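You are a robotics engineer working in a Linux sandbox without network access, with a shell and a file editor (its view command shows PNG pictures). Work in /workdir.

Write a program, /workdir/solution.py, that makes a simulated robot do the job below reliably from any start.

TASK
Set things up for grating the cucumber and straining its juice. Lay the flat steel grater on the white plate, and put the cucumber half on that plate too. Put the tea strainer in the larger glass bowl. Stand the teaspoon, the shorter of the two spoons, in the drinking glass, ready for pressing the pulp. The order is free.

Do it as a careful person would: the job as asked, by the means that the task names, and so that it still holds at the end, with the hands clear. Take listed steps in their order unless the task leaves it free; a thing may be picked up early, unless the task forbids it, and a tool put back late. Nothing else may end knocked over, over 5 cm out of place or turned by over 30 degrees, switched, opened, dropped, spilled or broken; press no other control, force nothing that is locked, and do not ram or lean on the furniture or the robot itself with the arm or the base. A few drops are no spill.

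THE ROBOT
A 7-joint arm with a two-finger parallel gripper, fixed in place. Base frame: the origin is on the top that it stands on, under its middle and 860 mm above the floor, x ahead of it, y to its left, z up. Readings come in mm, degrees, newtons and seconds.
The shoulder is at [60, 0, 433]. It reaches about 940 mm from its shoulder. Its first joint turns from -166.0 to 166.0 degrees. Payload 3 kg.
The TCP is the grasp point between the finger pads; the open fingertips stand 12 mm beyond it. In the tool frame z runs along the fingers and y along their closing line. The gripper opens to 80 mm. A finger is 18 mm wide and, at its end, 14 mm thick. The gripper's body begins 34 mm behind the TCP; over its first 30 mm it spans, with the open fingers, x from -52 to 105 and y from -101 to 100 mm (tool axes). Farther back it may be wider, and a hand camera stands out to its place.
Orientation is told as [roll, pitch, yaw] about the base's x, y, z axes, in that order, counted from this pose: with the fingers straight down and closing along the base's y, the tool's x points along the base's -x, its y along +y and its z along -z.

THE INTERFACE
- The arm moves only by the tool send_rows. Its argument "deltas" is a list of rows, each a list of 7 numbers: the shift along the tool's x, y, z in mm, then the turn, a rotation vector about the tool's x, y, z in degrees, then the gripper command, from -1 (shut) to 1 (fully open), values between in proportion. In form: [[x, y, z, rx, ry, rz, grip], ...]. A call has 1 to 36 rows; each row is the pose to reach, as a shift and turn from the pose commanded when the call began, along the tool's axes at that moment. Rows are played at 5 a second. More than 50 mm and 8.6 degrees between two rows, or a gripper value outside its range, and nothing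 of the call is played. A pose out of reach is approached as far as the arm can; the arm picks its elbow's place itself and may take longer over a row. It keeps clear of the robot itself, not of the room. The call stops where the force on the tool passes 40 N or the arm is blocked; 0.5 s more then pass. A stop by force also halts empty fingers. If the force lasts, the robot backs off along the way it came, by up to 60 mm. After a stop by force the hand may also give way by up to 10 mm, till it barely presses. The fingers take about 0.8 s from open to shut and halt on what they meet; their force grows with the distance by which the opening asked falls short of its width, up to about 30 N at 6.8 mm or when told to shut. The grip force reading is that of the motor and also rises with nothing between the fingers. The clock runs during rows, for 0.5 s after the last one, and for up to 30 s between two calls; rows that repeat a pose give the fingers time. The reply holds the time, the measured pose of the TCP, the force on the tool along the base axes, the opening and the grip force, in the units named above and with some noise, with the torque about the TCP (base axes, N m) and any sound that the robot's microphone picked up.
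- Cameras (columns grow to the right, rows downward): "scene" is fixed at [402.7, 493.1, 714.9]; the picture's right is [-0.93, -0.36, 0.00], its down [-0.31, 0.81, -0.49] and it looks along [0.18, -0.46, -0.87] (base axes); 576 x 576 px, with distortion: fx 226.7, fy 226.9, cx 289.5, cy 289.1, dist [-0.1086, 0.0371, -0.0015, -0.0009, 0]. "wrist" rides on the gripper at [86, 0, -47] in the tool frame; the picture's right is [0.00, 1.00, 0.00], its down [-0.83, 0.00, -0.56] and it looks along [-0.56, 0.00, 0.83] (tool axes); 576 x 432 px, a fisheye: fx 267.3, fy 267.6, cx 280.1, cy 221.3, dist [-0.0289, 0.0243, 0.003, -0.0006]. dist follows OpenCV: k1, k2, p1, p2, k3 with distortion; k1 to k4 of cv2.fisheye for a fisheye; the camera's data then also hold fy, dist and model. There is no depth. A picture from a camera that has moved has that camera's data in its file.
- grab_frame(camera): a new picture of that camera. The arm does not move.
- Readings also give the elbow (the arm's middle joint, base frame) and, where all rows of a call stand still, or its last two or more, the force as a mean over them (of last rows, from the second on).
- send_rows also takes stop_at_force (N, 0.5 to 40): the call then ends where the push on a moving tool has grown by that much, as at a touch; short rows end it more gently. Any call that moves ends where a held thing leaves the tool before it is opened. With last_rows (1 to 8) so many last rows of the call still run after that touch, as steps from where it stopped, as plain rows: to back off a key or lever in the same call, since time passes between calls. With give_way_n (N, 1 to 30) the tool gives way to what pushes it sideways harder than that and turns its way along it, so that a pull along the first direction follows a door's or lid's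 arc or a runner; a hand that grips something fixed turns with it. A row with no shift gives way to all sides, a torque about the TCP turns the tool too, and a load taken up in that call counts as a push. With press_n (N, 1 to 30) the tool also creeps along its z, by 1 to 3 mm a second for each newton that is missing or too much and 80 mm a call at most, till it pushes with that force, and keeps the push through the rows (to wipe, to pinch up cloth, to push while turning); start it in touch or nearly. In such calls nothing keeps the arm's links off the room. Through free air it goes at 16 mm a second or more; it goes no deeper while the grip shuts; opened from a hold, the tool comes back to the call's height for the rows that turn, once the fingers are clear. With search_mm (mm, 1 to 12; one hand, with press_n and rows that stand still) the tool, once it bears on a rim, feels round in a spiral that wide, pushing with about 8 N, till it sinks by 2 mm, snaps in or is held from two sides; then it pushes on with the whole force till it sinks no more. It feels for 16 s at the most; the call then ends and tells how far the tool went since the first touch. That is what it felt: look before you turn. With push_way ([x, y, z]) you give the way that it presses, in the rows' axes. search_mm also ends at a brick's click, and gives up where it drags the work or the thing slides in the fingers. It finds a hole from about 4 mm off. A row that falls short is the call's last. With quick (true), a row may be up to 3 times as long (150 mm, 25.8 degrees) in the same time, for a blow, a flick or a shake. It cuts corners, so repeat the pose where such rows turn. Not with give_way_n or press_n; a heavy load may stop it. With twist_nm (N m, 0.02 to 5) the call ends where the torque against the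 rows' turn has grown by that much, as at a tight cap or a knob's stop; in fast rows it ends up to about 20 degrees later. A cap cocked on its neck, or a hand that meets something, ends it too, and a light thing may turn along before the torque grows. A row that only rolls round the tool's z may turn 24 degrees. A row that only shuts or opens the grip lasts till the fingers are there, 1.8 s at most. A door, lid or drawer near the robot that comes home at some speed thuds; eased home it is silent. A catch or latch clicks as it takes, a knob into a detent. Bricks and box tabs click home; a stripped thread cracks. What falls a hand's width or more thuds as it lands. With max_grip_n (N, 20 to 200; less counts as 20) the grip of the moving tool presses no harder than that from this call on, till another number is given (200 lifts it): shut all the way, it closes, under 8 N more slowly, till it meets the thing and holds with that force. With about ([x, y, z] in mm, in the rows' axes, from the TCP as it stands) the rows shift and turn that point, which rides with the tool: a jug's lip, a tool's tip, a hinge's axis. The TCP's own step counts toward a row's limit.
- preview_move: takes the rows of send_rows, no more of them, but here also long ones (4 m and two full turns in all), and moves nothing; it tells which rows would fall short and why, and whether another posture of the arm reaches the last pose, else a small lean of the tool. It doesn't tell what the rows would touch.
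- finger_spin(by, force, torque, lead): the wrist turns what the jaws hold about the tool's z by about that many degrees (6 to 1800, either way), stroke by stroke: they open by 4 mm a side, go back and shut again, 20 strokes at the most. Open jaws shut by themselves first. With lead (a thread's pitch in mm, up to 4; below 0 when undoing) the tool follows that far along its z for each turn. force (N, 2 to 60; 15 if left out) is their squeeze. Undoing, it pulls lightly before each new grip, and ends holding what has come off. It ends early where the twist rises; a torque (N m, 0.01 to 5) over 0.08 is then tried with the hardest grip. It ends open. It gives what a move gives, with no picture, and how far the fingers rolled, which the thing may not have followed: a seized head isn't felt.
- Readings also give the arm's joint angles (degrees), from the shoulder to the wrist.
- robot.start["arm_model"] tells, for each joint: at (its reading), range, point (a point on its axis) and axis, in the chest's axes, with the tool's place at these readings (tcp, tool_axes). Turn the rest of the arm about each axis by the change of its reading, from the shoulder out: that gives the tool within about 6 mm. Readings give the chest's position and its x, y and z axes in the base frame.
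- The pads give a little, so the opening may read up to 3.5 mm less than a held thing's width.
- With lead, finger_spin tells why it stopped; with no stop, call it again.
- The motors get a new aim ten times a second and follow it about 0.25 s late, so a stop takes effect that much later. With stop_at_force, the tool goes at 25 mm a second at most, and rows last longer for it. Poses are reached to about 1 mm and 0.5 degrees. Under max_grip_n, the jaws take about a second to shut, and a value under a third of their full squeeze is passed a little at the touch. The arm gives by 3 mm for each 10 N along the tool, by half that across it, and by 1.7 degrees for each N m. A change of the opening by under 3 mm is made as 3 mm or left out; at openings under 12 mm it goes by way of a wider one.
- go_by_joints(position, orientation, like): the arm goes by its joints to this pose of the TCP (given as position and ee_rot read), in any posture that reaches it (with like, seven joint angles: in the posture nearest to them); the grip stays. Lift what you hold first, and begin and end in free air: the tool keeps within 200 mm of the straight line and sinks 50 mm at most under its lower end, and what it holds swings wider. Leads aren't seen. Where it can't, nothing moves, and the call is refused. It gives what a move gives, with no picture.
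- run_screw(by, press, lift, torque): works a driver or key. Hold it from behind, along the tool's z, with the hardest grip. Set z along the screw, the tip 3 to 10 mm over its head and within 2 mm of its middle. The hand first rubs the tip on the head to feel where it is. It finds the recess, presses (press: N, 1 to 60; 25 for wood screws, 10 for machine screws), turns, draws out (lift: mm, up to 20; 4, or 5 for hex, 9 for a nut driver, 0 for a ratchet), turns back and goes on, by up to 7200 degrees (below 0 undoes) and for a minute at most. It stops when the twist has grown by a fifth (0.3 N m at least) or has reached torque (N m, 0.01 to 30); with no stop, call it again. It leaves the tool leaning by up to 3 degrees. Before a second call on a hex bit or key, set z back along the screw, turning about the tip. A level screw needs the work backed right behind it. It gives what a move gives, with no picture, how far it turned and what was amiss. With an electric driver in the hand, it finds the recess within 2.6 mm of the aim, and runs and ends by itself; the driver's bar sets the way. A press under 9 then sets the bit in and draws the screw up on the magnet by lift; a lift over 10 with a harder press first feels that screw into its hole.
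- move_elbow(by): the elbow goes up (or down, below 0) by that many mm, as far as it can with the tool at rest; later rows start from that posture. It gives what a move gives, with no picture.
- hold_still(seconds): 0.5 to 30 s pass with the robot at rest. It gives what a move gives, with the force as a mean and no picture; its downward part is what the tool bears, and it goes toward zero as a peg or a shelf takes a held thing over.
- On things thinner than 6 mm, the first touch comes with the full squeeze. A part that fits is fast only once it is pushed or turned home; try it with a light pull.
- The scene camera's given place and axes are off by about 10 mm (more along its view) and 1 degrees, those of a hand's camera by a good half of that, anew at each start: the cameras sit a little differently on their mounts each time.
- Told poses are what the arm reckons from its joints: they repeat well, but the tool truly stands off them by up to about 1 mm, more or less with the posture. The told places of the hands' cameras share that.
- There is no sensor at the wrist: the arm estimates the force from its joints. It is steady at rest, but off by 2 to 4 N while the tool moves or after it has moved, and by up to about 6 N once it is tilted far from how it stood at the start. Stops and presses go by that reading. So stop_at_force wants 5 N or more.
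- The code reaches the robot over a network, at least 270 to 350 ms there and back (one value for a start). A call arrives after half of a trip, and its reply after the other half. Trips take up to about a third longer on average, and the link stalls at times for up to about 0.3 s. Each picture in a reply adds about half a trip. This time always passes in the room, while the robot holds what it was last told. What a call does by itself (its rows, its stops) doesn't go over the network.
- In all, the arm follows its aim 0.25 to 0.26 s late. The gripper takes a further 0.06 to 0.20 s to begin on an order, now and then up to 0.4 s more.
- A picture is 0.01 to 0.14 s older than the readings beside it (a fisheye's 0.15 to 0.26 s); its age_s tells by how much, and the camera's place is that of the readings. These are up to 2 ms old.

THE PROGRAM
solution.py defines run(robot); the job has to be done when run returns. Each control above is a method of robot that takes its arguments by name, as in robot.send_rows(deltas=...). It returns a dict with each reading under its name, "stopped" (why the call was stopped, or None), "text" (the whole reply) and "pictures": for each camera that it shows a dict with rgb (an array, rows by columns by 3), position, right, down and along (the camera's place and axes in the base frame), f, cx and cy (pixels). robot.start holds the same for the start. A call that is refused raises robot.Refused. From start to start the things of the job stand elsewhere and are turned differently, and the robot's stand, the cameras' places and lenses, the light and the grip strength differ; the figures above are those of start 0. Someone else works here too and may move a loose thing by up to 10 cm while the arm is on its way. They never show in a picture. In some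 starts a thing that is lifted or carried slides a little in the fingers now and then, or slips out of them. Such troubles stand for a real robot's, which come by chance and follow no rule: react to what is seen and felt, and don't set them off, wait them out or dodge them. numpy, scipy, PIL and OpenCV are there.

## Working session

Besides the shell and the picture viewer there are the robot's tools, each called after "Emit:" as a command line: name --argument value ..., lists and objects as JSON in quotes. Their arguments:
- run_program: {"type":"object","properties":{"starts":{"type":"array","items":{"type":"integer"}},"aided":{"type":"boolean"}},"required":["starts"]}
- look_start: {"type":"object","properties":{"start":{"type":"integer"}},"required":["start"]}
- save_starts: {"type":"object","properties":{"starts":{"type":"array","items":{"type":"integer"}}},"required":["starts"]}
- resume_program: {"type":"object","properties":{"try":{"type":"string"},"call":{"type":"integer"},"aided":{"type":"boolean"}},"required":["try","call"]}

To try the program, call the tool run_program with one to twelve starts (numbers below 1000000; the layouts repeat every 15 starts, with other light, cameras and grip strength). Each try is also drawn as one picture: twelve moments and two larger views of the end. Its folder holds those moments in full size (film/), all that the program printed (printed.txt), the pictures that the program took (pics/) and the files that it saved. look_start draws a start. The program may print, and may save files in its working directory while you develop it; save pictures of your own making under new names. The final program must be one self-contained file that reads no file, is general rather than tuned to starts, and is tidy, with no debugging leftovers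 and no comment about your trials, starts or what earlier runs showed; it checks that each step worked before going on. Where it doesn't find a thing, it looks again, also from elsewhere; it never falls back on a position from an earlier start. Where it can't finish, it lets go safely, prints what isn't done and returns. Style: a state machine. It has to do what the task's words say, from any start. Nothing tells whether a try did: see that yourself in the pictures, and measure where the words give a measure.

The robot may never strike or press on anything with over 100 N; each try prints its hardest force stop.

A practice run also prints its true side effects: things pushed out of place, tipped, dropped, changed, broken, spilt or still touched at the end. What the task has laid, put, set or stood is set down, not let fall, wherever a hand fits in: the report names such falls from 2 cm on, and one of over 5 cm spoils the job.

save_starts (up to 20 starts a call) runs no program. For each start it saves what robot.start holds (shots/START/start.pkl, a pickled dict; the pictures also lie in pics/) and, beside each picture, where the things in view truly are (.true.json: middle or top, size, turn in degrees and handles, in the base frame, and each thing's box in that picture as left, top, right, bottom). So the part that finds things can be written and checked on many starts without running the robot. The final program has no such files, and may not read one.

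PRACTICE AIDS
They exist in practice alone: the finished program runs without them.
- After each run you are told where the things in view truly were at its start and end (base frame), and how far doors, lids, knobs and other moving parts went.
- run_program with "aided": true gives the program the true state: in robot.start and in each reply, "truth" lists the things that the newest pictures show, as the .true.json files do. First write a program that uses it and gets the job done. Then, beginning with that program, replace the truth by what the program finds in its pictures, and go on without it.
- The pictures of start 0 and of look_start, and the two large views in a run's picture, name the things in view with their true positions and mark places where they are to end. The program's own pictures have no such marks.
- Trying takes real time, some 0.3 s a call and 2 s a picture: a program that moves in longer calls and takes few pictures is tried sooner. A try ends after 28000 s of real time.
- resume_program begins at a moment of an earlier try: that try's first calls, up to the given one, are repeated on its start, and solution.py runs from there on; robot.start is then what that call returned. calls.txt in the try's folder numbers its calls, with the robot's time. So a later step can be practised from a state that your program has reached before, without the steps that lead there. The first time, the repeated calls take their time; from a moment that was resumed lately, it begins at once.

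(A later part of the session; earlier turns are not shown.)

```bash
cd /workdir/dev && ls && cat build.sh && wc -l s*.py dev_tail.py && cat s1_arm.py s2_space.py
```

```text
base.py
build.sh
collect.py
ctl.py
dev_tail.py
gt.npy
gt.py
kin.py
lay.py
lg.sh
lib0.py
mont.py
mt.pkl
mt2.pkl
ov.py
p1.py
p2.py
p3.py
p4.py
p5.py
p6.py
pad.py
pad2.py
ped.py
probe1.py
probe2.py
probe3.py
rec.py
room.py
room2.py
s1_arm.py
s2_space.py
s3_sight.py
s4_things.py
s5_models.py
s6_plan.py
s7_run.py
shape.py
shape2.py
sol.py
sub.py
t1.py
t10.py
t11.py
t12.py
t13.py
t14.py
t15.py
t16.py
t17.py
t18.py
t19.py
t2.py
t20.py
t21.py
t22.py
t23.py
t24.py
t25.py
t26.py
t27.py
t28.py
t29.py
t3.py
t30.py
t4.py
t5.py
t6.py
t7.py
t8.py
t9.py
v1.py
v2.py
v3.py
v4.py
#!/bin/sh
# build.sh [practice drops per thing]
cd /workdir/dev; cat s1_arm.py s2_space.py s3_sight.py s4_*.py s5_*.py s6_*.py s7_*.py > sol.py
sed "s/@DROPS@/${1:-0}/" dev_tail.py | cat sol.py - > ../solution.py
echo "def note(*a): pass" >> sol.py
python -m py_compile ../solution.py
   209 s1_arm.py
   280 s2_space.py
   162 s3_sight.py
   174 s4_things.py
   325 s5_models.py
   147 s6_plan.py
   513 s7_run.py
    12 shape.py
    27 shape2.py
  1811 sol.py
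     6 sub.py
    86 dev_tail.py
  3752 total
import itertools
from dataclasses import dataclass, field, replace
from enum import Enum, auto
from functools import lru_cache

import cv2
import numpy as np
from scipy.optimize import least_squares
from scipy.sparse.csgraph import dijkstra
from scipy.spatial.transform import Rotation

# Lengths are in mm, angles in degrees, places in the base frame. The table top is z = 0.

UP = np.array([0.0, 0.0, 1.0])


# ---------------------------------------------------------------- geometry

def turn(axis, angle):
    """Rotation matrices about the x, y or z axis (0, 1, 2) for an array of angles."""
    angle = np.radians(angle)
    i, j = (axis + 1) % 3, (axis + 2) % 3
    m = np.zeros(np.shape(angle) + (3, 3))
    m[..., axis, axis] = 1
    m[..., i, i] = m[..., j, j] = np.cos(angle)
    m[..., j, i] = np.sin(angle)
    m[..., i, j] = -np.sin(angle)
    return m


def frame(place=(0, 0, 0), yaw=0.0, pitch=0.0, roll=0.0):
    """4 x 4 poses; the arguments broadcast. A positive pitch lowers the x axis."""
    axes = turn(2, yaw) @ turn(1, pitch) @ turn(0, roll)
    place = np.asarray(place, float)
    pose = np.zeros(np.broadcast_shapes(axes.shape[:-2], place.shape[:-1]) + (4, 4))
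    pose[..., :3, :3], pose[..., :3, 3], pose[..., 3, 3] = axes, place, 1
    return pose


def apply(pose, points):
    return np.asarray(points) @ np.swapaxes(pose[..., :3, :3], -1, -2) + pose[..., None, :3, 3]


def shifted(pose, by):
    pose = pose.copy()
    pose[..., :3, 3] += by
    return pose


def heading(vector):
    return np.degrees(np.arctan2(vector[..., 1], vector[..., 0]))


def unit(angle):
    return turn(2, angle)[..., 0]


def wrap(angle):
    return (angle + 180) % 360 - 180


def length(vector):
    return np.linalg.norm(vector, axis=-1)


def pose_gap(a, b):
    """Distance and angle between two poses."""
    return length(a[:3, 3] - b[:3, 3]), np.degrees(Rotation.from_matrix(a[:3, :3].T @ b[:3, :3]).magnitude())


def between(a, b, step, angle_step=6.0):
    """Poses along the straight way from a to b, the last of them b."""
    distance, angle = pose_gap(a, b)
    count = max(1, int(np.ceil(max(distance / step, angle / angle_step))))
    share = np.arange(1, count + 1)[:, None] / count
    poses = frame(a[:3, 3] + share * (b[:3, 3] - a[:3, 3]))
    spin = Rotation.from_matrix(a[:3, :3].T @ b[:3, :3]).as_rotvec()
    poses[:, :3, :3] = a[:3, :3] @ Rotation.from_rotvec(share * spin).as_matrix()
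    return poses


def through(poses, step):
    """Poses along the straight ways from each of the poses to the next."""
    return np.concatenate([between(a, b, step) for a, b in zip(poses, poses[1:])])


def combinations(*values):
    """One array for each argument; together they run through all combinations."""
    return np.array(list(itertools.product(*values)), float).T


# ---------------------------------------------------------------- the arm

SHOULDER = np.array([60.0, 0.0, 433.0])
UPPER_ARM, FOREARM, ELBOW_OFFSET, WRIST_OFFSET, TOOL_LENGTH = 316.0, 384.0, 82.5, 88.0, 207.0
LINK_STEPS = np.array([[0, 0, 0], [0, 0, 0], [ELBOW_OFFSET, 0, UPPER_ARM], [-ELBOW_OFFSET, 0, FOREARM],
                       [0, 0, 0], [-WRIST_OFFSET, 0, 0], [0, 0, TOOL_LENGTH]])
JOINT_AXES = (2, 1, 2, 1, 2, 1, 2)
JOINT_LOW = np.array([-160, -95, -160, 34, -160, -27, -203])
JOINT_HIGH = np.array([160, 95, 160, 168, 160, 150, 113])
DOWN = frame(pitch=180)
FULL_OPENING = 80.0
FINGERTIP = np.array([9.0, 14.0, 12.0])     # half its width, its thickness, its length beyond the TCP

# Balls (x, y, z, radius) that cover the links, each in the frame of its own joint.
LINK_BALLS = {
    2: [(0, 0, 170, 65), (20, 20, 250, 68), (82, 50, 316, 62)],
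    3: [(0, -50, 0, 62), (-60, -10, 70, 66), (-82, 0, 130, 62)],
    4: [(0, 0, -200, 58), (0, 45, -150, 56), (0, 75, -90, 52), (0, 80, -35, 52), (0, 78, 0, 56)],
    5: [(0, 0, 0, 58), (-45, 0, 0, 56), (-88, 0, 20, 50), (-88, 0, -35, 52)],
}
HAND_BALLS = np.array(
    [(x, y, -46, 12) for x in (-9, 9) for y in np.linspace(-90, 90, 11)]
    + [(0, y, -72, 29) for y in np.linspace(-75, 75, 5)]
    + [(0, 0, -125, 47), (0, -68, -128, 38), (0, 75, -105, 22),
       (94, 0, -59, 21), (68, 0, -76, 11), (48, 0, -87, 12), (-40, 0, -64, 19), (-40, 0, -82, 19)])


def finger_balls(opening):
    return np.array([(x, side * (opening / 2 + y), z, radius) for side in (-1, 1)
                     for x, y, z, radius in [(-3, 7, 5, 7), (3, 7, 5, 7), (0, 8, -6, 9), (0, 14, -17, 10),
                                             (0, 17, -27, 11)]])


def fingertip_corners(opening):
    x, y = combinations((-FINGERTIP[0], FINGERTIP[0]), (-opening / 2 - FINGERTIP[1], opening / 2 + FINGERTIP[1]))
    return np.column_stack([x, y, np.full(4, FINGERTIP[2])])


def link_frames(joints):
    """The frames of the seven joints and of the TCP, for joint angles of shape (..., 7)."""
    joints = np.asarray(joints, float)
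    frames = np.zeros(joints.shape[:-1] + (8, 4, 4))
    frames[..., 3, 3] = 1
    axes, place = np.eye(3), SHOULDER
    for i in range(7):
        axes = axes @ turn(JOINT_AXES[i], joints[..., i])
        frames[..., i, :3, :3], frames[..., i, :3, 3] = axes, place
        place = place + axes @ LINK_STEPS[i]
    frames[..., 7, :3, :3], frames[..., 7, :3, 3] = axes, place
    return frames


def tool_pose(joints):
    return link_frames(joints)[..., 7, :, :]


def postures(poses):
    """All postures that reach each of the poses, by steps of the last joint: (pose index, joints)."""
    last = np.arange(JOINT_LOW[6], JOINT_HIGH[6], 3.0)
    axes = poses[:, None, :3, :3] @ turn(2, -last)
    reach = poses[:, None, :3, 3] - TOOL_LENGTH * axes[..., 2] + WRIST_OFFSET * axes[..., 0] - SHOULDER
    upper, fore = np.hypot(UPPER_ARM, ELBOW_OFFSET), np.hypot(FOREARM, ELBOW_OFFSET)
    bend = ((reach ** 2).sum(-1) - upper ** 2 - fore ** 2) / (2 * upper * fore)
    q4 = np.arccos(np.clip(bend, -1, 1)) + np.arctan(ELBOW_OFFSET / UPPER_ARM) + np.arctan(ELBOW_OFFSET / FOREARM)
    across = ELBOW_OFFSET * (np.cos(q4) - 1) - UPPER_ARM * np.sin(q4)
    along = ELBOW_OFFSET * np.sin(q4) + UPPER_ARM * np.cos(q4) + FOREARM
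    local = np.einsum("nkij,nki->nkj", axes, reach)
    sine = -local[..., 1] / across
    index, k = np.nonzero((abs(bend) < 1) & (abs(sine) < 1))
    q5 = np.arcsin(sine[index, k])
    q5, index, k = np.r_[q5, np.pi - q5], np.r_[index, index], np.r_[k, k]
    q6 = np.arctan2(across[index, k] * np.cos(q5), along[index, k]) - np.arctan2(*local[index, k].T[[0, 2]])
    q4, q5, q6 = np.degrees(q4[index, k]), wrap(np.degrees(q5)), wrap(np.degrees(q6))
    m = axes[index, k] @ turn(1, -q6) @ turn(2, -q5) @ turn(1, -q4)
    sign = np.where(m[:, 2, 0] <= 0, 1, -1)
    q1 = heading(sign[:, None] * m[:, :2, 2])
    q2 = sign * np.degrees(np.arccos(np.clip(m[:, 2, 2], -1, 1)))
    q3 = np.degrees(np.arctan2(sign * m[:, 2, 1], -sign * m[:, 2, 0]))
    joints = np.column_stack([q1, q2, q3, q4, q5, q6, last[k]])
    inside = within_limits(joints)
    return index[inside], joints[inside]


def within_limits(joints, slack=0.0):
    return ((joints > JOINT_LOW - slack) & (joints < JOINT_HIGH + slack)).all(-1)


def awkwardness(joints):
    """Grows as the elbow swings aside, the wrist rolls over or a joint nears its limit."""
    room = np.minimum(joints - JOINT_LOW, JOINT_HIGH - joints)
    swing = joints[..., 2] * np.sin(np.radians(np.maximum(abs(joints[..., 1]), 15)))
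    return (swing / 25) ** 2 + (joints[..., 4] / 90) ** 2 + (np.maximum(0, 1 - room / 15) ** 2).sum(-1)


def follow(joints, poses):
    """The postures that the arm takes along rows (least joint motion), or None if it falls short."""
    joints, way = np.array(joints, float), []
    for pose in poses:
        for _ in range(4):
            frames = link_frames(joints)
            axes, tool = frames[np.arange(7), :3, JOINT_AXES], frames[7]
            jacobian = np.vstack([np.cross(axes, tool[:3, 3] - frames[:7, :3, 3]).T / 1000, axes.T])
            error = np.r_[(pose[:3, 3] - tool[:3, 3]) / 1000, cv2.Rodrigues(pose[:3, :3] @ tool[:3, :3].T)[0][:, 0]]
            if length(error) < 2e-4:
                break
            step = jacobian.T @ np.linalg.solve(jacobian @ jacobian.T + 1e-6 * np.eye(6), error)
            joints = joints + np.degrees(step)
        if length(error) > 3e-3 or not within_limits(joints, slack=3.0):
            return None
        way.append(joints)
    return np.array(way)


def arm_balls(frames):
    """Middles and radii of the balls round the links, for link frames."""
    balls = [np.array(b, float) for b in LINK_BALLS.values()]
    middles = [apply(frames[..., i, :, :], b[:, :3]) for i, b in zip(LINK_BALLS, balls)]
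    return np.concatenate(middles, -2), np.concatenate(balls)[:, 3]


# ---------------------------------------------------------------- free space

TABLE_HALF = np.array([750.0, 400.0])       # in the table's frame, y points to the wall
FLAT_THINGS = 20.0                          # always kept clear for things that are not looked for
TALL_THINGS = 95.0                          # kept clear in free moves with an empty hand
NO_LOAD = np.zeros((0, 4))


@dataclass
class Block:
    """A box in a frame, its upright edges rounded by a radius; with no size but the radius it is a cylinder."""
    pose: np.ndarray
    half: tuple
    heights: tuple
    margin: float
    radius: float = 0.0

    def distance(self, points):
        local = (points - self.pose[:3, 3]) @ self.pose[:3, :3]
        x, y = abs(local[..., 0]) - self.half[0], abs(local[..., 1]) - self.half[1]
        side = np.hypot(np.maximum(x, 0), np.maximum(y, 0)) + np.minimum(np.maximum(x, y), 0) - self.radius
        over = np.maximum(local[..., 2] - self.heights[1], self.heights[0] - local[..., 2])
        outside = np.hypot(np.maximum(side, 0), np.maximum(over, 0))
        return outside + np.minimum(np.maximum(side, over), 0) - self.margin


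@dataclass
class Vessel:
    """A hollow round thing, given by the line of its inner wall as (radius, height) points."""
    middle: np.ndarray
    profile: tuple
    margin: float

    def distance(self, points):
        spot = length(points[..., :2] - self.middle[:2]) + 1j * points[..., 2]
        corners = [complex(*corner) for corner in self.profile]
        gaps = [abs(spot - a - np.clip(((spot - a) / (b - a)).real, 0, 1) * (b - a))
                for a, b in zip(corners, corners[1:])]
        return np.min(gaps, axis=0) - self.margin


def block(pose, xs, ys, heights, margin):
    return Block(pose @ frame([np.mean(xs), np.mean(ys), 0]), (np.ptp(xs) / 2, np.ptp(ys) / 2), heights, margin)


def post(place, radius, top, margin):
    return Block(frame([place[0], place[1], 0]), (0, 0), (-50, top), margin, radius)


FOOT_RADIUS = 138.0
STAND = [block(frame(), (-190, 147), (-130, 216), (68, 103), 7), post((0, 0), FOOT_RADIUS, 70, 7),
         post((-155, 170), 32, 1300, 20)]
COLUMN = [post(SHOULDER, 85, 490, 15), block(frame(), (-95, 110), (-95, 95), (100, 220), 15)]
OVERHEAD = block(frame(), (-2000, 2000), (-2000, 2000), (235, 2000), 0)     # a load is carried lower than this


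def furniture(table):
    """The wall with its shelf and brackets, and what stands beyond the table's two ends."""
    return [block(table, (-2000, 2000), (412, 900), (-900, 2000), 15),
            block(table, (-700, 400), (224, 450), (545, 800), 22),
            *[block(table, (x - 30, x + 65), ys, (low, 560), 22)
              for x in (-540, 220) for ys, low in (((370, 450), 355), ((320, 450), 440), ((250, 450), 500))],
            block(table, (-1500, -770), (-230, 450), (-900, 330), 15),
            block(table, (770, 1500), (-230, 450), (-900, 280), 15)]


def table_edges(table):
    x, y = TABLE_HALF
    return [block(table, xs, ys, (-900, 0), 60) for xs, ys in
            (((-2000, -x), (-2000, 2000)), ((x, 2000), (-2000, 2000)), ((-2000, 2000), (-2000, -y)))]


def clearance(obstacles, middles, radii):
    """The least free distance of balls of shape (..., n, 3) from the obstacles."""
    least = np.full(middles.shape[:-2], np.inf)
    for obstacle in obstacles if len(radii) else ():
        least = np.minimum(least, (obstacle.distance(middles) - radii).min(-1))
    return least


@dataclass
class Space:
    """The obstacles of a move, the opening of the fingers, and balls round what they hold (tool frame).

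    Zones are regions in which things may stand. In short moves at the work, fingers and load may enter them,
    and the load may touch the vessels. Berths are regions that only free moves go round. Clutter is what
    the middle of a load is not carried over, as long as there is another way.
    """
    obstacles: list
    zones: list = field(default_factory=list)
    berths: list = field(default_factory=list)
    vessels: list = field(default_factory=list)
    clutter: list = field(default_factory=list)
    opening: float = FULL_OPENING
    load: np.ndarray = field(default_factory=NO_LOAD.copy)

    def hand_room(self, poses):
        """Free distance round the hand. Fingers and load may come down to the table, the rest may not."""
        balls = np.vstack([HAND_BALLS, finger_balls(self.opening), self.load])
        middles = apply(poses, balls[:, :3])
        body, hand = middles[..., :len(HAND_BALLS), :], slice(len(balls) - len(self.load))
        return np.minimum.reduce([clearance(self.obstacles + STAND + COLUMN, middles, balls[:, 3]),
                                  clearance(self.vessels, middles[..., hand, :], balls[hand, 3]),
                                  clearance(self.zones, body, HAND_BALLS[:, 3]),
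                                  (body[..., 2] - HAND_BALLS[:, 3]).min(-1) - FLAT_THINGS])

    def load_room(self, obstacles, poses):
        return clearance(obstacles, apply(poses, self.load[:, :3]), self.load[:, 3])

    def clutter_room(self, regions, poses):
        middle = self.load[:, :3].sum(0, keepdims=True) / max(len(self.load), 1)
        return clearance(regions, apply(poses, middle), np.array([25.0]))

    def floor(self, places):
        """The height of what lies under the places: the floor of a vessel, or the table."""
        heights = np.zeros(len(places))
        for vessel in self.vessels:
            heights[length(places[:, :2] - vessel.middle[:2]) < vessel.profile[-1][0]] = vessel.profile[0][1]
        return heights

    def arm_room(self, joints):
        middles, radii = arm_balls(link_frames(joints))
        outer = slice(-len(LINK_BALLS[4]) - len(LINK_BALLS[5]), None)
        return np.minimum.reduce([clearance(self.obstacles + self.zones + self.vessels + STAND, middles, radii),
                                  clearance(COLUMN, middles[..., outer, :], radii[outer]),
                                  (middles[..., 2] - radii).min(-1) - FLAT_THINGS])

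    def travel_room(self, joints):
        """Free distances for free moves, in columns: from obstacles, zones, berths, things on the table, clutter."""
        poses, balls = tool_pose(joints), np.vstack([HAND_BALLS, finger_balls(self.opening), self.load])
        middles, radii = apply(poses, balls[:, :3]), balls[:, 3]
        return np.stack([np.minimum(clearance(self.obstacles + STAND + COLUMN, middles, radii), self.arm_room(joints)),
                         clearance(self.zones, middles, radii), clearance(self.berths, middles, radii),
                         (middles[..., 2] - radii).min(-1) - (FLAT_THINGS if len(self.load) else TALL_THINGS),
                         self.clutter_room(self.clutter, poses)], -1)

    def way_from(self, joints, poses):
        """The posture at the end of a free way along the poses, or None."""
        way = follow(joints, poses)
        if way is None or min(self.hand_room(poses).min(), self.arm_room(way).min()) < 0:
            return None
        return way[-1]

    def best_postures(self, poses, near, tries=10):
        """For each pose its cheapest free posture and the cost of that, which is infinite if there is none."""
        best, costs = np.zeros((len(poses), 7)), np.full(len(poses), np.inf)
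        index, joints = postures(poses)
        cost = awkwardness(joints) + 0.3 * length(joints - near) / 90
        order = np.lexsort((cost, index))
        rank = np.arange(len(order)) - np.searchsorted(index[order], index[order])
        order = order[(rank % 2 == 0) & (rank < 2 * tries)]
        index, joints = index[order], joints[order]
        room = self.arm_room(joints)
        cost = np.where(room > 0, cost[order] + np.maximum(0, 1 - room / 30) ** 2, np.inf)
        order = np.argsort(-cost)
        best[index[order]], costs[index[order]] = joints[order], cost[order]
        return best, costs

    def route(self, start, goal, margin=15.0):
        """Postures that lead from start to goal by straight, free legs in joint space, or None."""
        ends = np.array([start, goal])
        end_room, end_places = np.minimum(self.travel_room(ends), margin) - 2, tool_pose(ends)[:, :3, 3]

        def free(joints):
            away = length(tool_pose(joints)[:, None, :3, 3] - end_places)[..., None]
            return (self.travel_room(joints) > np.minimum(margin, (end_room + 0.1 * away).min(1))).all(-1)

        rng = np.random.default_rng(0)
        for count, spread in ((0, 0), (150, 12), (400, 30)):
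            vias = start + rng.random((count, 1)) * (goal - start) + rng.normal(0, spread, (count, 7))
            vias = vias[within_limits(vias)]
            nodes = np.vstack([ends, vias[free(vias)] if count else vias])
            places = tool_pose(nodes)[:, :3, 3]
            costs = length(nodes[:, None] - nodes) + 0.2 * length(places[:, None] - places) + 20
            proven = set()
            for _ in range(1 + count):
                before = dijkstra(costs, indices=0, return_predecessors=True)[1]
                if before[1] < 0:
                    break
                path = [1]
                while path[0] != 0:
                    path.insert(0, before[path[0]])
                for a, b in zip(path, path[1:]):
                    if (a, b) not in proven:
                        steps = int(abs(nodes[a] - nodes[b]).max() / 1.5) + 2
                        if not free(np.linspace(nodes[a], nodes[b], steps)).all():
                            costs[a, b] = costs[b, a] = 0
                            break
                        proven.add((a, b))
                else:
                    return nodes[path[1:]]
        return None


# ---------------------------------------------------------------- driving the arm

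class Trouble(Exception):
    """A step did not come off."""


class Arm:
    """Moves the robot and keeps its newest reading and the pose that it was last told."""

    def __init__(self, robot):
        self.robot = robot
        self.grip = 1.0
        self.take(robot.start)

    def take(self, reading, told=None):
        """Notes a reply; tells whether the tool got to the pose that it was told."""
        self.reading = reading
        roll, pitch, yaw = reading["ee_rot"]
        self.pose = frame(reading["position"], yaw, pitch, roll) @ DOWN
        self.joints = np.array(reading["joint angles"], float)
        self.width = reading["width"]
        distance, angle = pose_gap(self.pose, self.pose if told is None else told)
        arrived = not reading["stopped"] and distance < 4.0 and angle < 2.0
        self.told = told if arrived and told is not None else self.pose
        return arrived

    def play(self, poses, **options):
        """Plays the poses as rows; tells whether all of them were reached."""
        for first in range(0, len(poses), 36):
            part = np.array(poses[first:first + 36])
            steps = np.linalg.inv(self.told) @ part
            rows = np.column_stack([steps[:, :3, 3], Rotation.from_matrix(steps[:, :3, :3]).as_rotvec(degrees=True),
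                                    np.full(len(part), self.grip)])
            if not self.take(self.robot.send_rows(deltas=rows.tolist(), **options), part[-1]):
                return False
        return True

    def glide(self, *goals, step=20.0, **options):
        """Goes straight from goal to goal, by so many mm a row."""
        return self.play(through([self.told, *goals], step), **options)

    def set_opening(self, opening, **options):
        self.grip = 2 * opening / FULL_OPENING - 1
        return self.play([self.told] * 3, **options)

    def held_width(self):
        """The width of what the shut fingers hold. After a stop they are given time to finish closing."""
        if self.reading["stopped"]:
            self.set_opening(0)
        return self.width

    def swing(self, goal, space, splits=2):
        """Goes straight in joint space, in pieces short enough for the tool to keep near each chord.

        A piece that is refused is halved, and in the end played as rows.
        """
        way = np.linspace(self.joints, goal, 21)
        poses = tool_pose(way)
        places = poses[:, :3, 3]
        bulge = length(places - np.linspace(places[0], places[-1], 21)).max()
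        if bulge > 120 or places[:, 2].min() < min(places[0, 2], places[-1, 2]) - 30:
            return self.swing(way[10], space, splits) and self.swing(goal, space, splits)
        angles = Rotation.from_matrix((poses[-1] @ DOWN)[:3, :3]).as_euler("xyz", degrees=True)
        try:
            return self.take(self.robot.go_by_joints(position=places[-1].tolist(), orientation=angles.tolist(),
                                                     like=way[-1].tolist()), poses[-1])
        except self.robot.Refused:
            note("refused", splits, self.joints, way[-1], places[0], places[-1])
            if splits:
                return self.swing(way[10], space, splits - 1) and self.swing(goal, space, splits - 1)
        rows = through([self.told, *poses[4::4]], 25)
        return space.way_from(self.joints, rows) is not None and self.play(rows)

    def travel(self, goal, space):
        """Goes to a posture by a free way; tells whether it got there."""
        ends = tool_pose([self.joints, goal])
        clutter = [region for region in space.clutter if space.clutter_room([region], ends).min() > -20]
        for shrink in (0, 45, 2000) if clutter else (0,):
            regions = [replace(region, margin=region.margin - shrink) for region in clutter]
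            route = replace(space, clutter=regions).route(self.joints, goal)
            note("route", shrink, route, space)
            if route is not None:
                return all(self.swing(posture, space) for posture in route)
        return False
```

```bash
cd /workdir/dev && cat s5_models.py
```

```text
# ---------------------------------------------------------------- the things

GENTLE, FIRM = 20, 200      # limits of the grip force, N


@dataclass
class Grip:
    """A place where the fingers may close: along a thing's y axis, turned by yaw."""
    point: tuple
    width: float
    opening: float
    cost: float = 0.0
    yaw: float = 0.0
    for_parking: bool = False       # good only for moving the thing to where it can be taken better
    force: float = FIRM
    twist: float = 0.0              # the fingers stand askew by so much, and turn the thing as they close

    def skewed(self, twist):
        opening = (self.width + 2 * FINGERTIP[0] * abs(unit(twist)[1]) + 12) / unit(twist)[0]
        return replace(self, twist=twist, opening=opening, cost=self.cost + abs(twist) / 20, for_parking=True)

    def turned(self, pose, share=1.0):
        """The pose of the thing once the fingers have closed, or on its way there."""
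        point = apply(pose, [self.point])[0]
        return frame(point, share * self.twist) @ frame(-point) @ pose

    def parted(self):
        """The opening at which the fingers have let go."""
        return min(self.width + 14, FULL_OPENING)


@dataclass(eq=False)
class Thing:
    """A kind of thing, in its own frame as it lies on the table, and what is known of it."""
    name: str
    outline: Pattern
    least: float                    # the score from which a fit is believed
    body: Pattern = None            # where it looks busy, and where beside it the table looks calm
    balls: np.ndarray = None        # cover of a long thing: x, y, z, radius
    wall: tuple = None              # (radius, height) points of a round thing, from its floor to its rim
    grips: tuple = ()
    ways_round: tuple = (0, 0)      # the costs of holding it with its tail, or its head (+x), before the camera
    rests: tuple = (frame(),)       # the ways in which it can lie on the table, the usual one first
    freedoms: tuple = ALL_FREEDOMS  # those that its outline tells
    pose: np.ndarray = None         # where it was last seen,
    seen: float = 0.0               # and with what score
    lost: bool = False              # the last search for it has failed
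    handled: bool = False           # it has been in the hand, and may lie any way since
    fallen: bool = False            # it has slipped out, and has not been set down since
    placed: bool = False
    filled: bool = False

    def scores(self, poses, views):
        edges = self.outline.scores(poses, views)
        return edges if self.body is None else edges * np.maximum(self.body.scores(poses, views), 0)

    def fit(self, pose, views, freedoms=("x", "y", "yaw"), span=3.0):
        """The best fitting pose near the given one, and its score."""
        pose = self.outline.refine(pose, views, ("x", "y") if self.wall else freedoms, span)[0]
        return pose, float(self.scores(pose[None], views)[0])

    def fit_among(self, poses, views, count=6, span=3.0):
        """The best fit in all freedoms near one of the poses, and its score."""
        poses = poses[np.argsort(-self.scores(poses, views))[:count]]
        return max((self.fit(pose, views, self.freedoms, span) for pose in poses), key=lambda fit: fit[1])

    def candidates(self, chart, attitudes, count):
        return np.array([pose @ attitude for attitude in attitudes
                         for pose in chart.search(self.outline.moved(attitude), bool(self.wall), count)])

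    def search(self, chart, attitudes=None, count=8):
        """Fits all over the chart, the best first, for the thing in the given attitudes or resting on the table."""
        poses = self.candidates(chart, attitudes or self.rests[:None if self.handled else 1], count)
        return sorted((self.fit(pose, best_views(chart.views, pose[:3, 3])) for pose in poses), key=lambda f: -f[1])

    def locate(self, chart):
        """The best fit on the chart and its score. A thing that was handled may also lie on or against others."""
        pose, score = self.search(chart)[0]
        for heights in ((0, 8, 18, 30), range(0, 85, 12)) if self.handled else ():
            head, tail = combinations(heights, heights) if "pitch" in self.freedoms else np.array([heights] * 2)
            slope = np.degrees(np.arcsin((tail - head) / (2 * self.outline.reach())))
            props = frame(np.outer((head + tail) / 2, UP), 0, slope)
            attitudes = np.concatenate([props @ rest for rest in self.rests])
            propped, propped_score = self.fit_among(self.candidates(chart, attitudes, 2), chart.views)
            note("propped", self.name, propped, propped_score, score)
            if propped_score > 1.15 * score:
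                pose, score = propped, propped_score
            if score > 1.5 * self.least:
                return pose, score
        if self.handled and "roll" in self.freedoms:
            x, z, pitch, roll = combinations((-5, 0, 5), range(-16, 9, 8), range(-16, 17, 8), range(-30, 31, 10))
            about = frame(self.middle(pose), heading(pose[:2, 0]))
            tilts = about @ frame(np.column_stack([x, 0 * x, z]), 0, pitch, roll) @ np.linalg.inv(about)
            pose, score = max((pose, score), self.fit_among(tilts @ pose, chart.views, 8), key=lambda fit: fit[1])
        return pose, score

    def is_believed(self, pose, score):
        """A thing that has been handled and is found nowhere else may show poorly, near where it was left."""
        poorly = self.lost and self.handled and length(self.middle(pose) - self.middle()) < 200
        return score >= self.least * (0.5 if poorly else 1)

    def middle(self, pose=None):
        return apply(self.pose if pose is None else pose, self.outline.points).mean(0)

    def skewed_grips(self):
        """Grips for when the hand has no room across the thing."""
        grips = [grip.skewed(twist) for grip in self.grips for twist in (-60, -45, -25, 25, 45, 60)
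                 if not grip.for_parking]
        return [grip for grip in grips if grip.opening <= FULL_OPENING]

    def footing(self):
        """The level frame on the table under the thing."""
        return frame(self.pose[:3, 3] * (1, 1, 0), heading(self.pose[:2, 0]))

    def view_distance(self):
        return 150 + 0.8 * self.outline.reach()

    def cover(self, pose):
        return np.column_stack([apply(pose, self.balls[:, :3]), self.balls[:, 3]])

    def obstacles(self, margin=3.0):
        """A post for a round thing, a box for each half of a long one."""
        if self.wall:
            return [post(self.pose[:3, 3], self.wall[-1][0] + 2, self.wall[-1][1], margin)]
        halves = [self.balls[self.balls[:, 0] < -8], self.balls[self.balls[:, 0] > -22]]
        return [block(self.pose, *zip((half[:, :3] - half[:, 3:]).min(0), (half[:, :3] + half[:, 3:]).max(0)), margin)
                for half in halves]


def beads(corners, radius, spacing):
    points = line(corners, spacing=spacing).points
    return np.column_stack([points, np.full(len(points), radius)])


def spoon(name, size, grips=()):
    def lifted(corners):
        return [(x, y, np.interp(x, (-50, -30, -10, 10, 24, 70), (2.5, 5.5, 9.5, 12.5, 13, 10))) for x, y in corners]

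    scale = np.diag([size, size, size, 1])
    outline = (line(lifted([(-68, 3.5), (-62, 4.7), (-50, 4.5), (-30, 3.7), (-10, 2.6), (10, 2), (24, 2.5)]), 1, 5.5)
               + line(lifted([(-69.5, 0), (-69.5, 3)]), 2)).mirrored() + oval((47.5, 0, 11.5), 22.5, 14.3, 1, 24, 4)
    calm = (line(lifted([(-68, 16), (-50, 16), (10, 16)]), -0.7, 8) + line(lifted([(-77, 1.5), (-92, 1.5)]), -3)
            + line(lifted([(26, 21), (47, 25), (68, 20), (79, 8), (80, 0)]), -1.5, 6))
    body = (line(lifted([(-66, 0), (-50, 0), (10, 0), (66, 0)]), kind="busy") + oval((47.5, 0, 11.5), 18, 11, 1, 12)
            + calm.mirrored())
    balls = np.vstack([beads(lifted([(-70, 0), (-50, 0), (10, 0), (30, 0)]), 4.5, 9),
                       [(x, y, 7, 7) for x, y in [(34, 0), (42, -7), (42, 7), (53, -7), (53, 7), (63, 0)]]])
    rests = frame(), frame((0, 0, 8), pitch=4, roll=180) @ frame((0, 0, -7))
    return Thing(name, outline.moved(scale), 0.24, body.moved(scale), balls * size, grips=grips, ways_round=(3, 0),
                 rests=rests, freedoms=ALL_FREEDOMS[:5])


def grater():
    def lifted(corners):
        return [(x, y, 2.5) for x, y in corners]

    outline = line(lifted([(-124, 0), (-121, 8), (-112, 14), (-50, 14), (-41, 9), (-19, 5), (-14, 8), (-10, 18),
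                           (-3, 28), (6, 32.5), (117.5, 32.5), (121.5, 16), (123, 0)]), spacing=7)
    body = (line(lifted([(-110, 14), (-50, 14), (-19, 5), (8, 26), (116, 26), (116, 9), (10, 9)]), 1, 12, "busy")
            + line(lifted([(-137, 0), (-115, 28), (-25, 28), (2, 45), (130, 45), (136, 0)]), -1, 12)
            + line(lifted([(-105, 0), (-55, 0)]), -1, 12))
    rim = line(lifted([(-122, 0), (-112, 12), (-50, 12), (-19, 3), (4, 30), (120, 30), (120, 0)]), spacing=18)
    balls = np.column_stack([rim.mirrored().points, np.full(2 * len(rim.points), 3.0)])
    grips = (Grip((32, 0, 2.5), 66, 80), Grip((65, 0, 2.5), 66, 80, 0.7), Grip((100, 0, 2.5), 66, 80, 2.5),
             Grip((-62, 0, 2.5), 30, 50, 2.0), Grip((-100, 0, 2.5), 30, 50, 4.0))
    return Thing("grater", outline.mirrored(), 0.36, body.mirrored(), balls, grips=grips, ways_round=(0, 0.4))


def strainer():
    def lifted(corners):
        return [(x, y, 24.2 + 0.255 * x) for x, y in corners]

    wires = (line(lifted([(-92.5, 0), (-91, 5), (-85, 8.3), (-8, 6.2), (11, 9.5)]))
             + line(lifted([(80, 8), (88, 7), (90.5, 4), (90.5, 0)])))
    body = (line(lifted([(-88, 7), (11, 7), (30, 22), (60, 22), (72, 5), (35, 8)]), 1, 9, "busy")
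            + line(lifted([(-104, 0), (-92, 21), (-8, 21), (20, 42), (46, 48), (75, 39), (100, 14)]), -0.8, 9))
    basket = oval(BASKET, 30, 30, count=10, pitch=-HANDLE_SLOPE).points
    balls = np.vstack([beads(lifted([(-92, y), (11, y)]), 3, 15) for y in (-6, 6)]
                      + [np.column_stack([basket, np.full(10, 5)]), [(86, 0, 46, 6), (47, 0, 22, 22)]])
    grips = [Grip(lifted([(x, 0)])[0], 17, 36, cost) for x, cost in ((-10, 0), (-25, 0.3), (-45, 1), (-65, 2))]
    grips += [Grip(BASKET + (0, 0, 1), 70, 80, 2, yaw, True, GENTLE) for yaw in (-50, -35, 35, 50)]
    grips += [Grip(BASKET + (2, 0, -9), 68, 80, 3, yaw, True, GENTLE) for yaw in (-55, -30, 0, 30, 55)]
    grips += [Grip(lifted([(BASKET + 33 * unit(way))[:2]])[0], 2, 26, 3, way - 90, True)
              for way in (-55, -35, 35, 55)]
    rests = frame(), frame((BASKET[0], 0, 2.5), roll=180) @ RIM_LEVEL
    return Thing("tea strainer", wires.mirrored() + oval(BASKET, 35, 35, pitch=-HANDLE_SLOPE), 0.31, body.mirrored(),
                 balls, grips=tuple(grips), ways_round=(0, 1.5), rests=rests)


def cucumber():
    def lifted(corners):
        return [(x, y, 20) for x, y in corners]

    inside = line(lifted([(-31.5, 0), (-26, 9), (-16, 13), (0, 15.5), (31, 16.5), (31, 0)]), 1, 4, "green")
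    outside = line(lifted([(-39, 0), (-36, 10), (-29, 17), (-16, 21), (0, 23), (44, 24.5), (48, 0)]), -0.8, 4)
    balls = np.array([(-19, 0, 20, 17), (0, 0, 20, 20), (17, 0, 20, 20), (30, -13, 20, 8), (30, 13, 20, 8)], float)
    grips = tuple(Grip((x, 0, z), 38, opening, cost, force=GENTLE) for x, z, opening, cost in
                  ((8, 21, 66, 0), (8, 27, 54, 1.5), (22, 27, 54, 2.5), (-5, 27, 54, 2.5)))
    return Thing("cucumber half", (inside + outside).mirrored(), 0.6, balls=balls, grips=grips,
                 freedoms=ALL_FREEDOMS[:4])


BASKET, HANDLE_SLOPE = np.array([44.3, 0, 35.5]), 14.3      # middle of the strainer's rim, and its slope
RIM_LEVEL = frame(pitch=HANDLE_SLOPE) @ frame(-BASKET)      # the strainer with that rim level, round the origin
SPOON_TIP = np.array([70.0, 0, 10])
BACK_ROW, JAR_HEIGHT, BOTTLE_HEIGHT = 232.0, 98.0, 155.0       # jars and a bottle stand along the wall
HANDLE_HEIGHT = 135.0       # how high a handle stands that leans in the bowl or the glass
PLATE_FLOOR, BOWL_FLOOR, GLASS_FLOOR = 7.0, 7.0, 11.0


def all_things():
    teaspoon_grips = tuple(Grip((x, 0, z), 7, 24, cost) for x, z, cost in
                           ((-48, 2.8, 0), (-38, 4.3, 0), (-27, 6.1, 0), (-17, 8.1, 0.3), (5, 11.7, 1.5)))
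    things = [
        grater(), cucumber(), strainer(), spoon("teaspoon", 1, teaspoon_grips), spoon("tablespoon", 1.35),
        Thing("plate", ring(111, 19.5, count=72), 0.35, wall=((97, PLATE_FLOOR), (104, 22), (111, 22))),
        Thing("large bowl", ring(79.3, 68.5, count=72) + ring(42.5, 8, 0.4), 0.22,
              wall=((40, 7), (57, 21), (67, 36), (73, 51), (77, 69), (80, 69))),
        Thing("drinking glass", ring(38.5, 91.5) + ring(34, 10, 0.3), 0.5, wall=((31, 11), (37, 92), (40, 92))),
        Thing("small bowl", ring(49.5, 48.5), 0.35, wall=((24, 6), (42, 22), (48, 49), (50, 49))),
        Thing("dish", ring(42, 29), 0.45, wall=((24, 6), (40, 30), (43, 30))),
        Thing("bottle", ring(8, 144, count=8, kind="pink") + ring(30, 144, -0.4, 12), 0.25, wall=((34, 153),))]
    return {thing.name: thing for thing in things}


# Each of these gives the poses in which a thing may be let go, in its target's frame, and their costs.

def grater_places():
    """The blade's end on the plate's floor and the handle on its rim, to one side to leave room."""
    yaw, side = combinations(range(0, 360, 15), (-24, 24))
    return frame(yaw=yaw) @ frame(np.column_stack([0 * side - 44, side, 0 * side + PLATE_FLOOR + 9]), 0, 4.2), 0 * yaw


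def cucumber_places():
    way, out, yaw = combinations(range(0, 360, 20), (46, 54, 60), range(0, 360, 30))
    return frame(unit(way) * out[:, None] + PLATE_FLOOR * UP, way + yaw), (out - 46) / 50


def strainer_places():
    """The basket on the bowl's floor and the handle on its rim.

    A strainer that has turned over is stood in steeply, to sink the right way round, or else laid in as it is.
    """
    ways = [(3, 35.5, 18.5, 0, 0), (3, 35.5, 40, 0, 4), (0, 43, 60, 0, 7), (0, 48, 75, 0, 8), (-2, 24, 27, 180, 12)]
    out, height, lean, roll, costs, yaw = np.array([(*way, yaw) for way in ways for yaw in range(0, 360, 10)]).T
    baskets = np.column_stack([out, 0 * out, BOWL_FLOOR + height])
    return frame(yaw=yaw) @ frame(baskets, 0, lean, roll) @ RIM_LEVEL, costs


def teaspoon_places():
    """The tip on the glass's floor, the handle leaning toward the rim, best as far as it will lean by itself."""
    way, lean, spin = combinations(range(0, 360, 30), (4, 12, 21, 27, 32), range(0, 360, 30))
    aside = np.maximum(81 * np.tan(np.radians(lean)) - 27, 0)
    tips = np.column_stack([aside, 0 * aside, 0 * aside + GLASS_FLOOR + 1.5])
    standing = frame(yaw=way) @ frame(tips, 0, 90 - lean) @ frame(roll=spin, pitch=3)
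    return standing @ frame(-SPOON_TIP), (32 - lean) / 20


# Each of these gives the poses in which a thing comes to rest by itself in a deep target, in that target's frame.

def strainer_rests():
    yaw, out, over = combinations(range(0, 360, 3), (-12, -4, 4, 12), (0, 1))
    baskets = np.column_stack([out, 0 * out, BOWL_FLOOR + BASKET[2] - 12 * over])
    return frame(yaw=yaw) @ frame(baskets, 0, 18.5 + 8.5 * over, 180 * over) @ RIM_LEVEL


def teaspoon_rests():
    yaw, out, over = combinations(range(0, 360, 2), (11, 14, 17), (0, 1))
    middles = np.column_stack([-out, 0 * out, 0 * out + 67])
    return frame(yaw=yaw) @ frame(middles, 0, 53 - 5 * over, 180 * over) @ frame((0, 0, -7))


@dataclass(eq=False)
class Job:
    words: str
    thing: Thing
    target: Thing
    places: tuple                   # poses in which the thing may be let go, in the target's frame, and their costs
    rise: float                     # how far over its place the thing starts down
    spot: tuple                     # the point of the thing that has to end in the target,
    room: tuple                     # within this radius and under this height
    sign: Pattern                   # what shows of the thing in the target,
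    least: float                    # and the score from which that is believed
    rests: np.ndarray = None
    may_fall: bool = False          # no hand fits into the target, so a thing that has fallen in is left there
    tries: int = 0
    checked: bool = False           # the target has been looked at since anything was last taken
    misses: list = field(default_factory=list)      # the grips that have failed

    def in_target(self, poses):
        return frame(self.target.pose[:3, 3]) @ poses

    def is_met_by(self, pose):
        spot = apply(pose, [self.spot])[0]
        return length(spot[:2] - self.target.pose[:2, 3]) < self.room[0] and spot[2] < self.room[1]

    def is_shown_met(self, views):
        """Whether the views show the thing in the target, where it was put or would come to rest. Notes its pose."""
        if self.rests is not None:
            pose, seen = self.thing.fit_among(self.in_target(self.rests), views, span=1.5)
        elif self.thing.fallen:
            return False
        else:
            pose, seen = self.thing.fit_among(self.thing.pose[None], views, span=5.0)
        score = self.sign.scores(pose[None], views)[0]
        note("placed", self, pose, score, len(views))
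        if score < self.least or not self.is_met_by(pose):
            return False
        self.thing.pose, self.thing.seen = pose, seen
        return True


def all_jobs(things):
    grater, cucumber, strainer = things["grater"], things["cucumber half"], things["tea strainer"]
    spoon_head = oval((47.5, 0, 11.5), 18, 11, count=12, kind="busy") + line([(25, 0, 12), (66, 0, 8)], kind="busy")
    return [Job("lay the grater on the plate", grater, things["plate"], grater_places(), 70,
                (0, 0, 2), (70, 30), grater.outline, 0.45),
            Job("put the cucumber half on the plate", cucumber, things["plate"], cucumber_places(), 70,
                (0, 0, 20), (82, 38), cucumber.outline, 0.6),
            Job("put the tea strainer in the larger bowl", strainer, things["large bowl"], strainer_places(), 95,
                BASKET, (28, 55), strainer.outline, 0.4, strainer_rests()),
            Job("stand the teaspoon in the glass", things["teaspoon"], things["drinking glass"], teaspoon_places(), 105,
                (47, 0, 10), (33, 55), spoon_head, 0.72, teaspoon_rests(), may_fall=True)]
```

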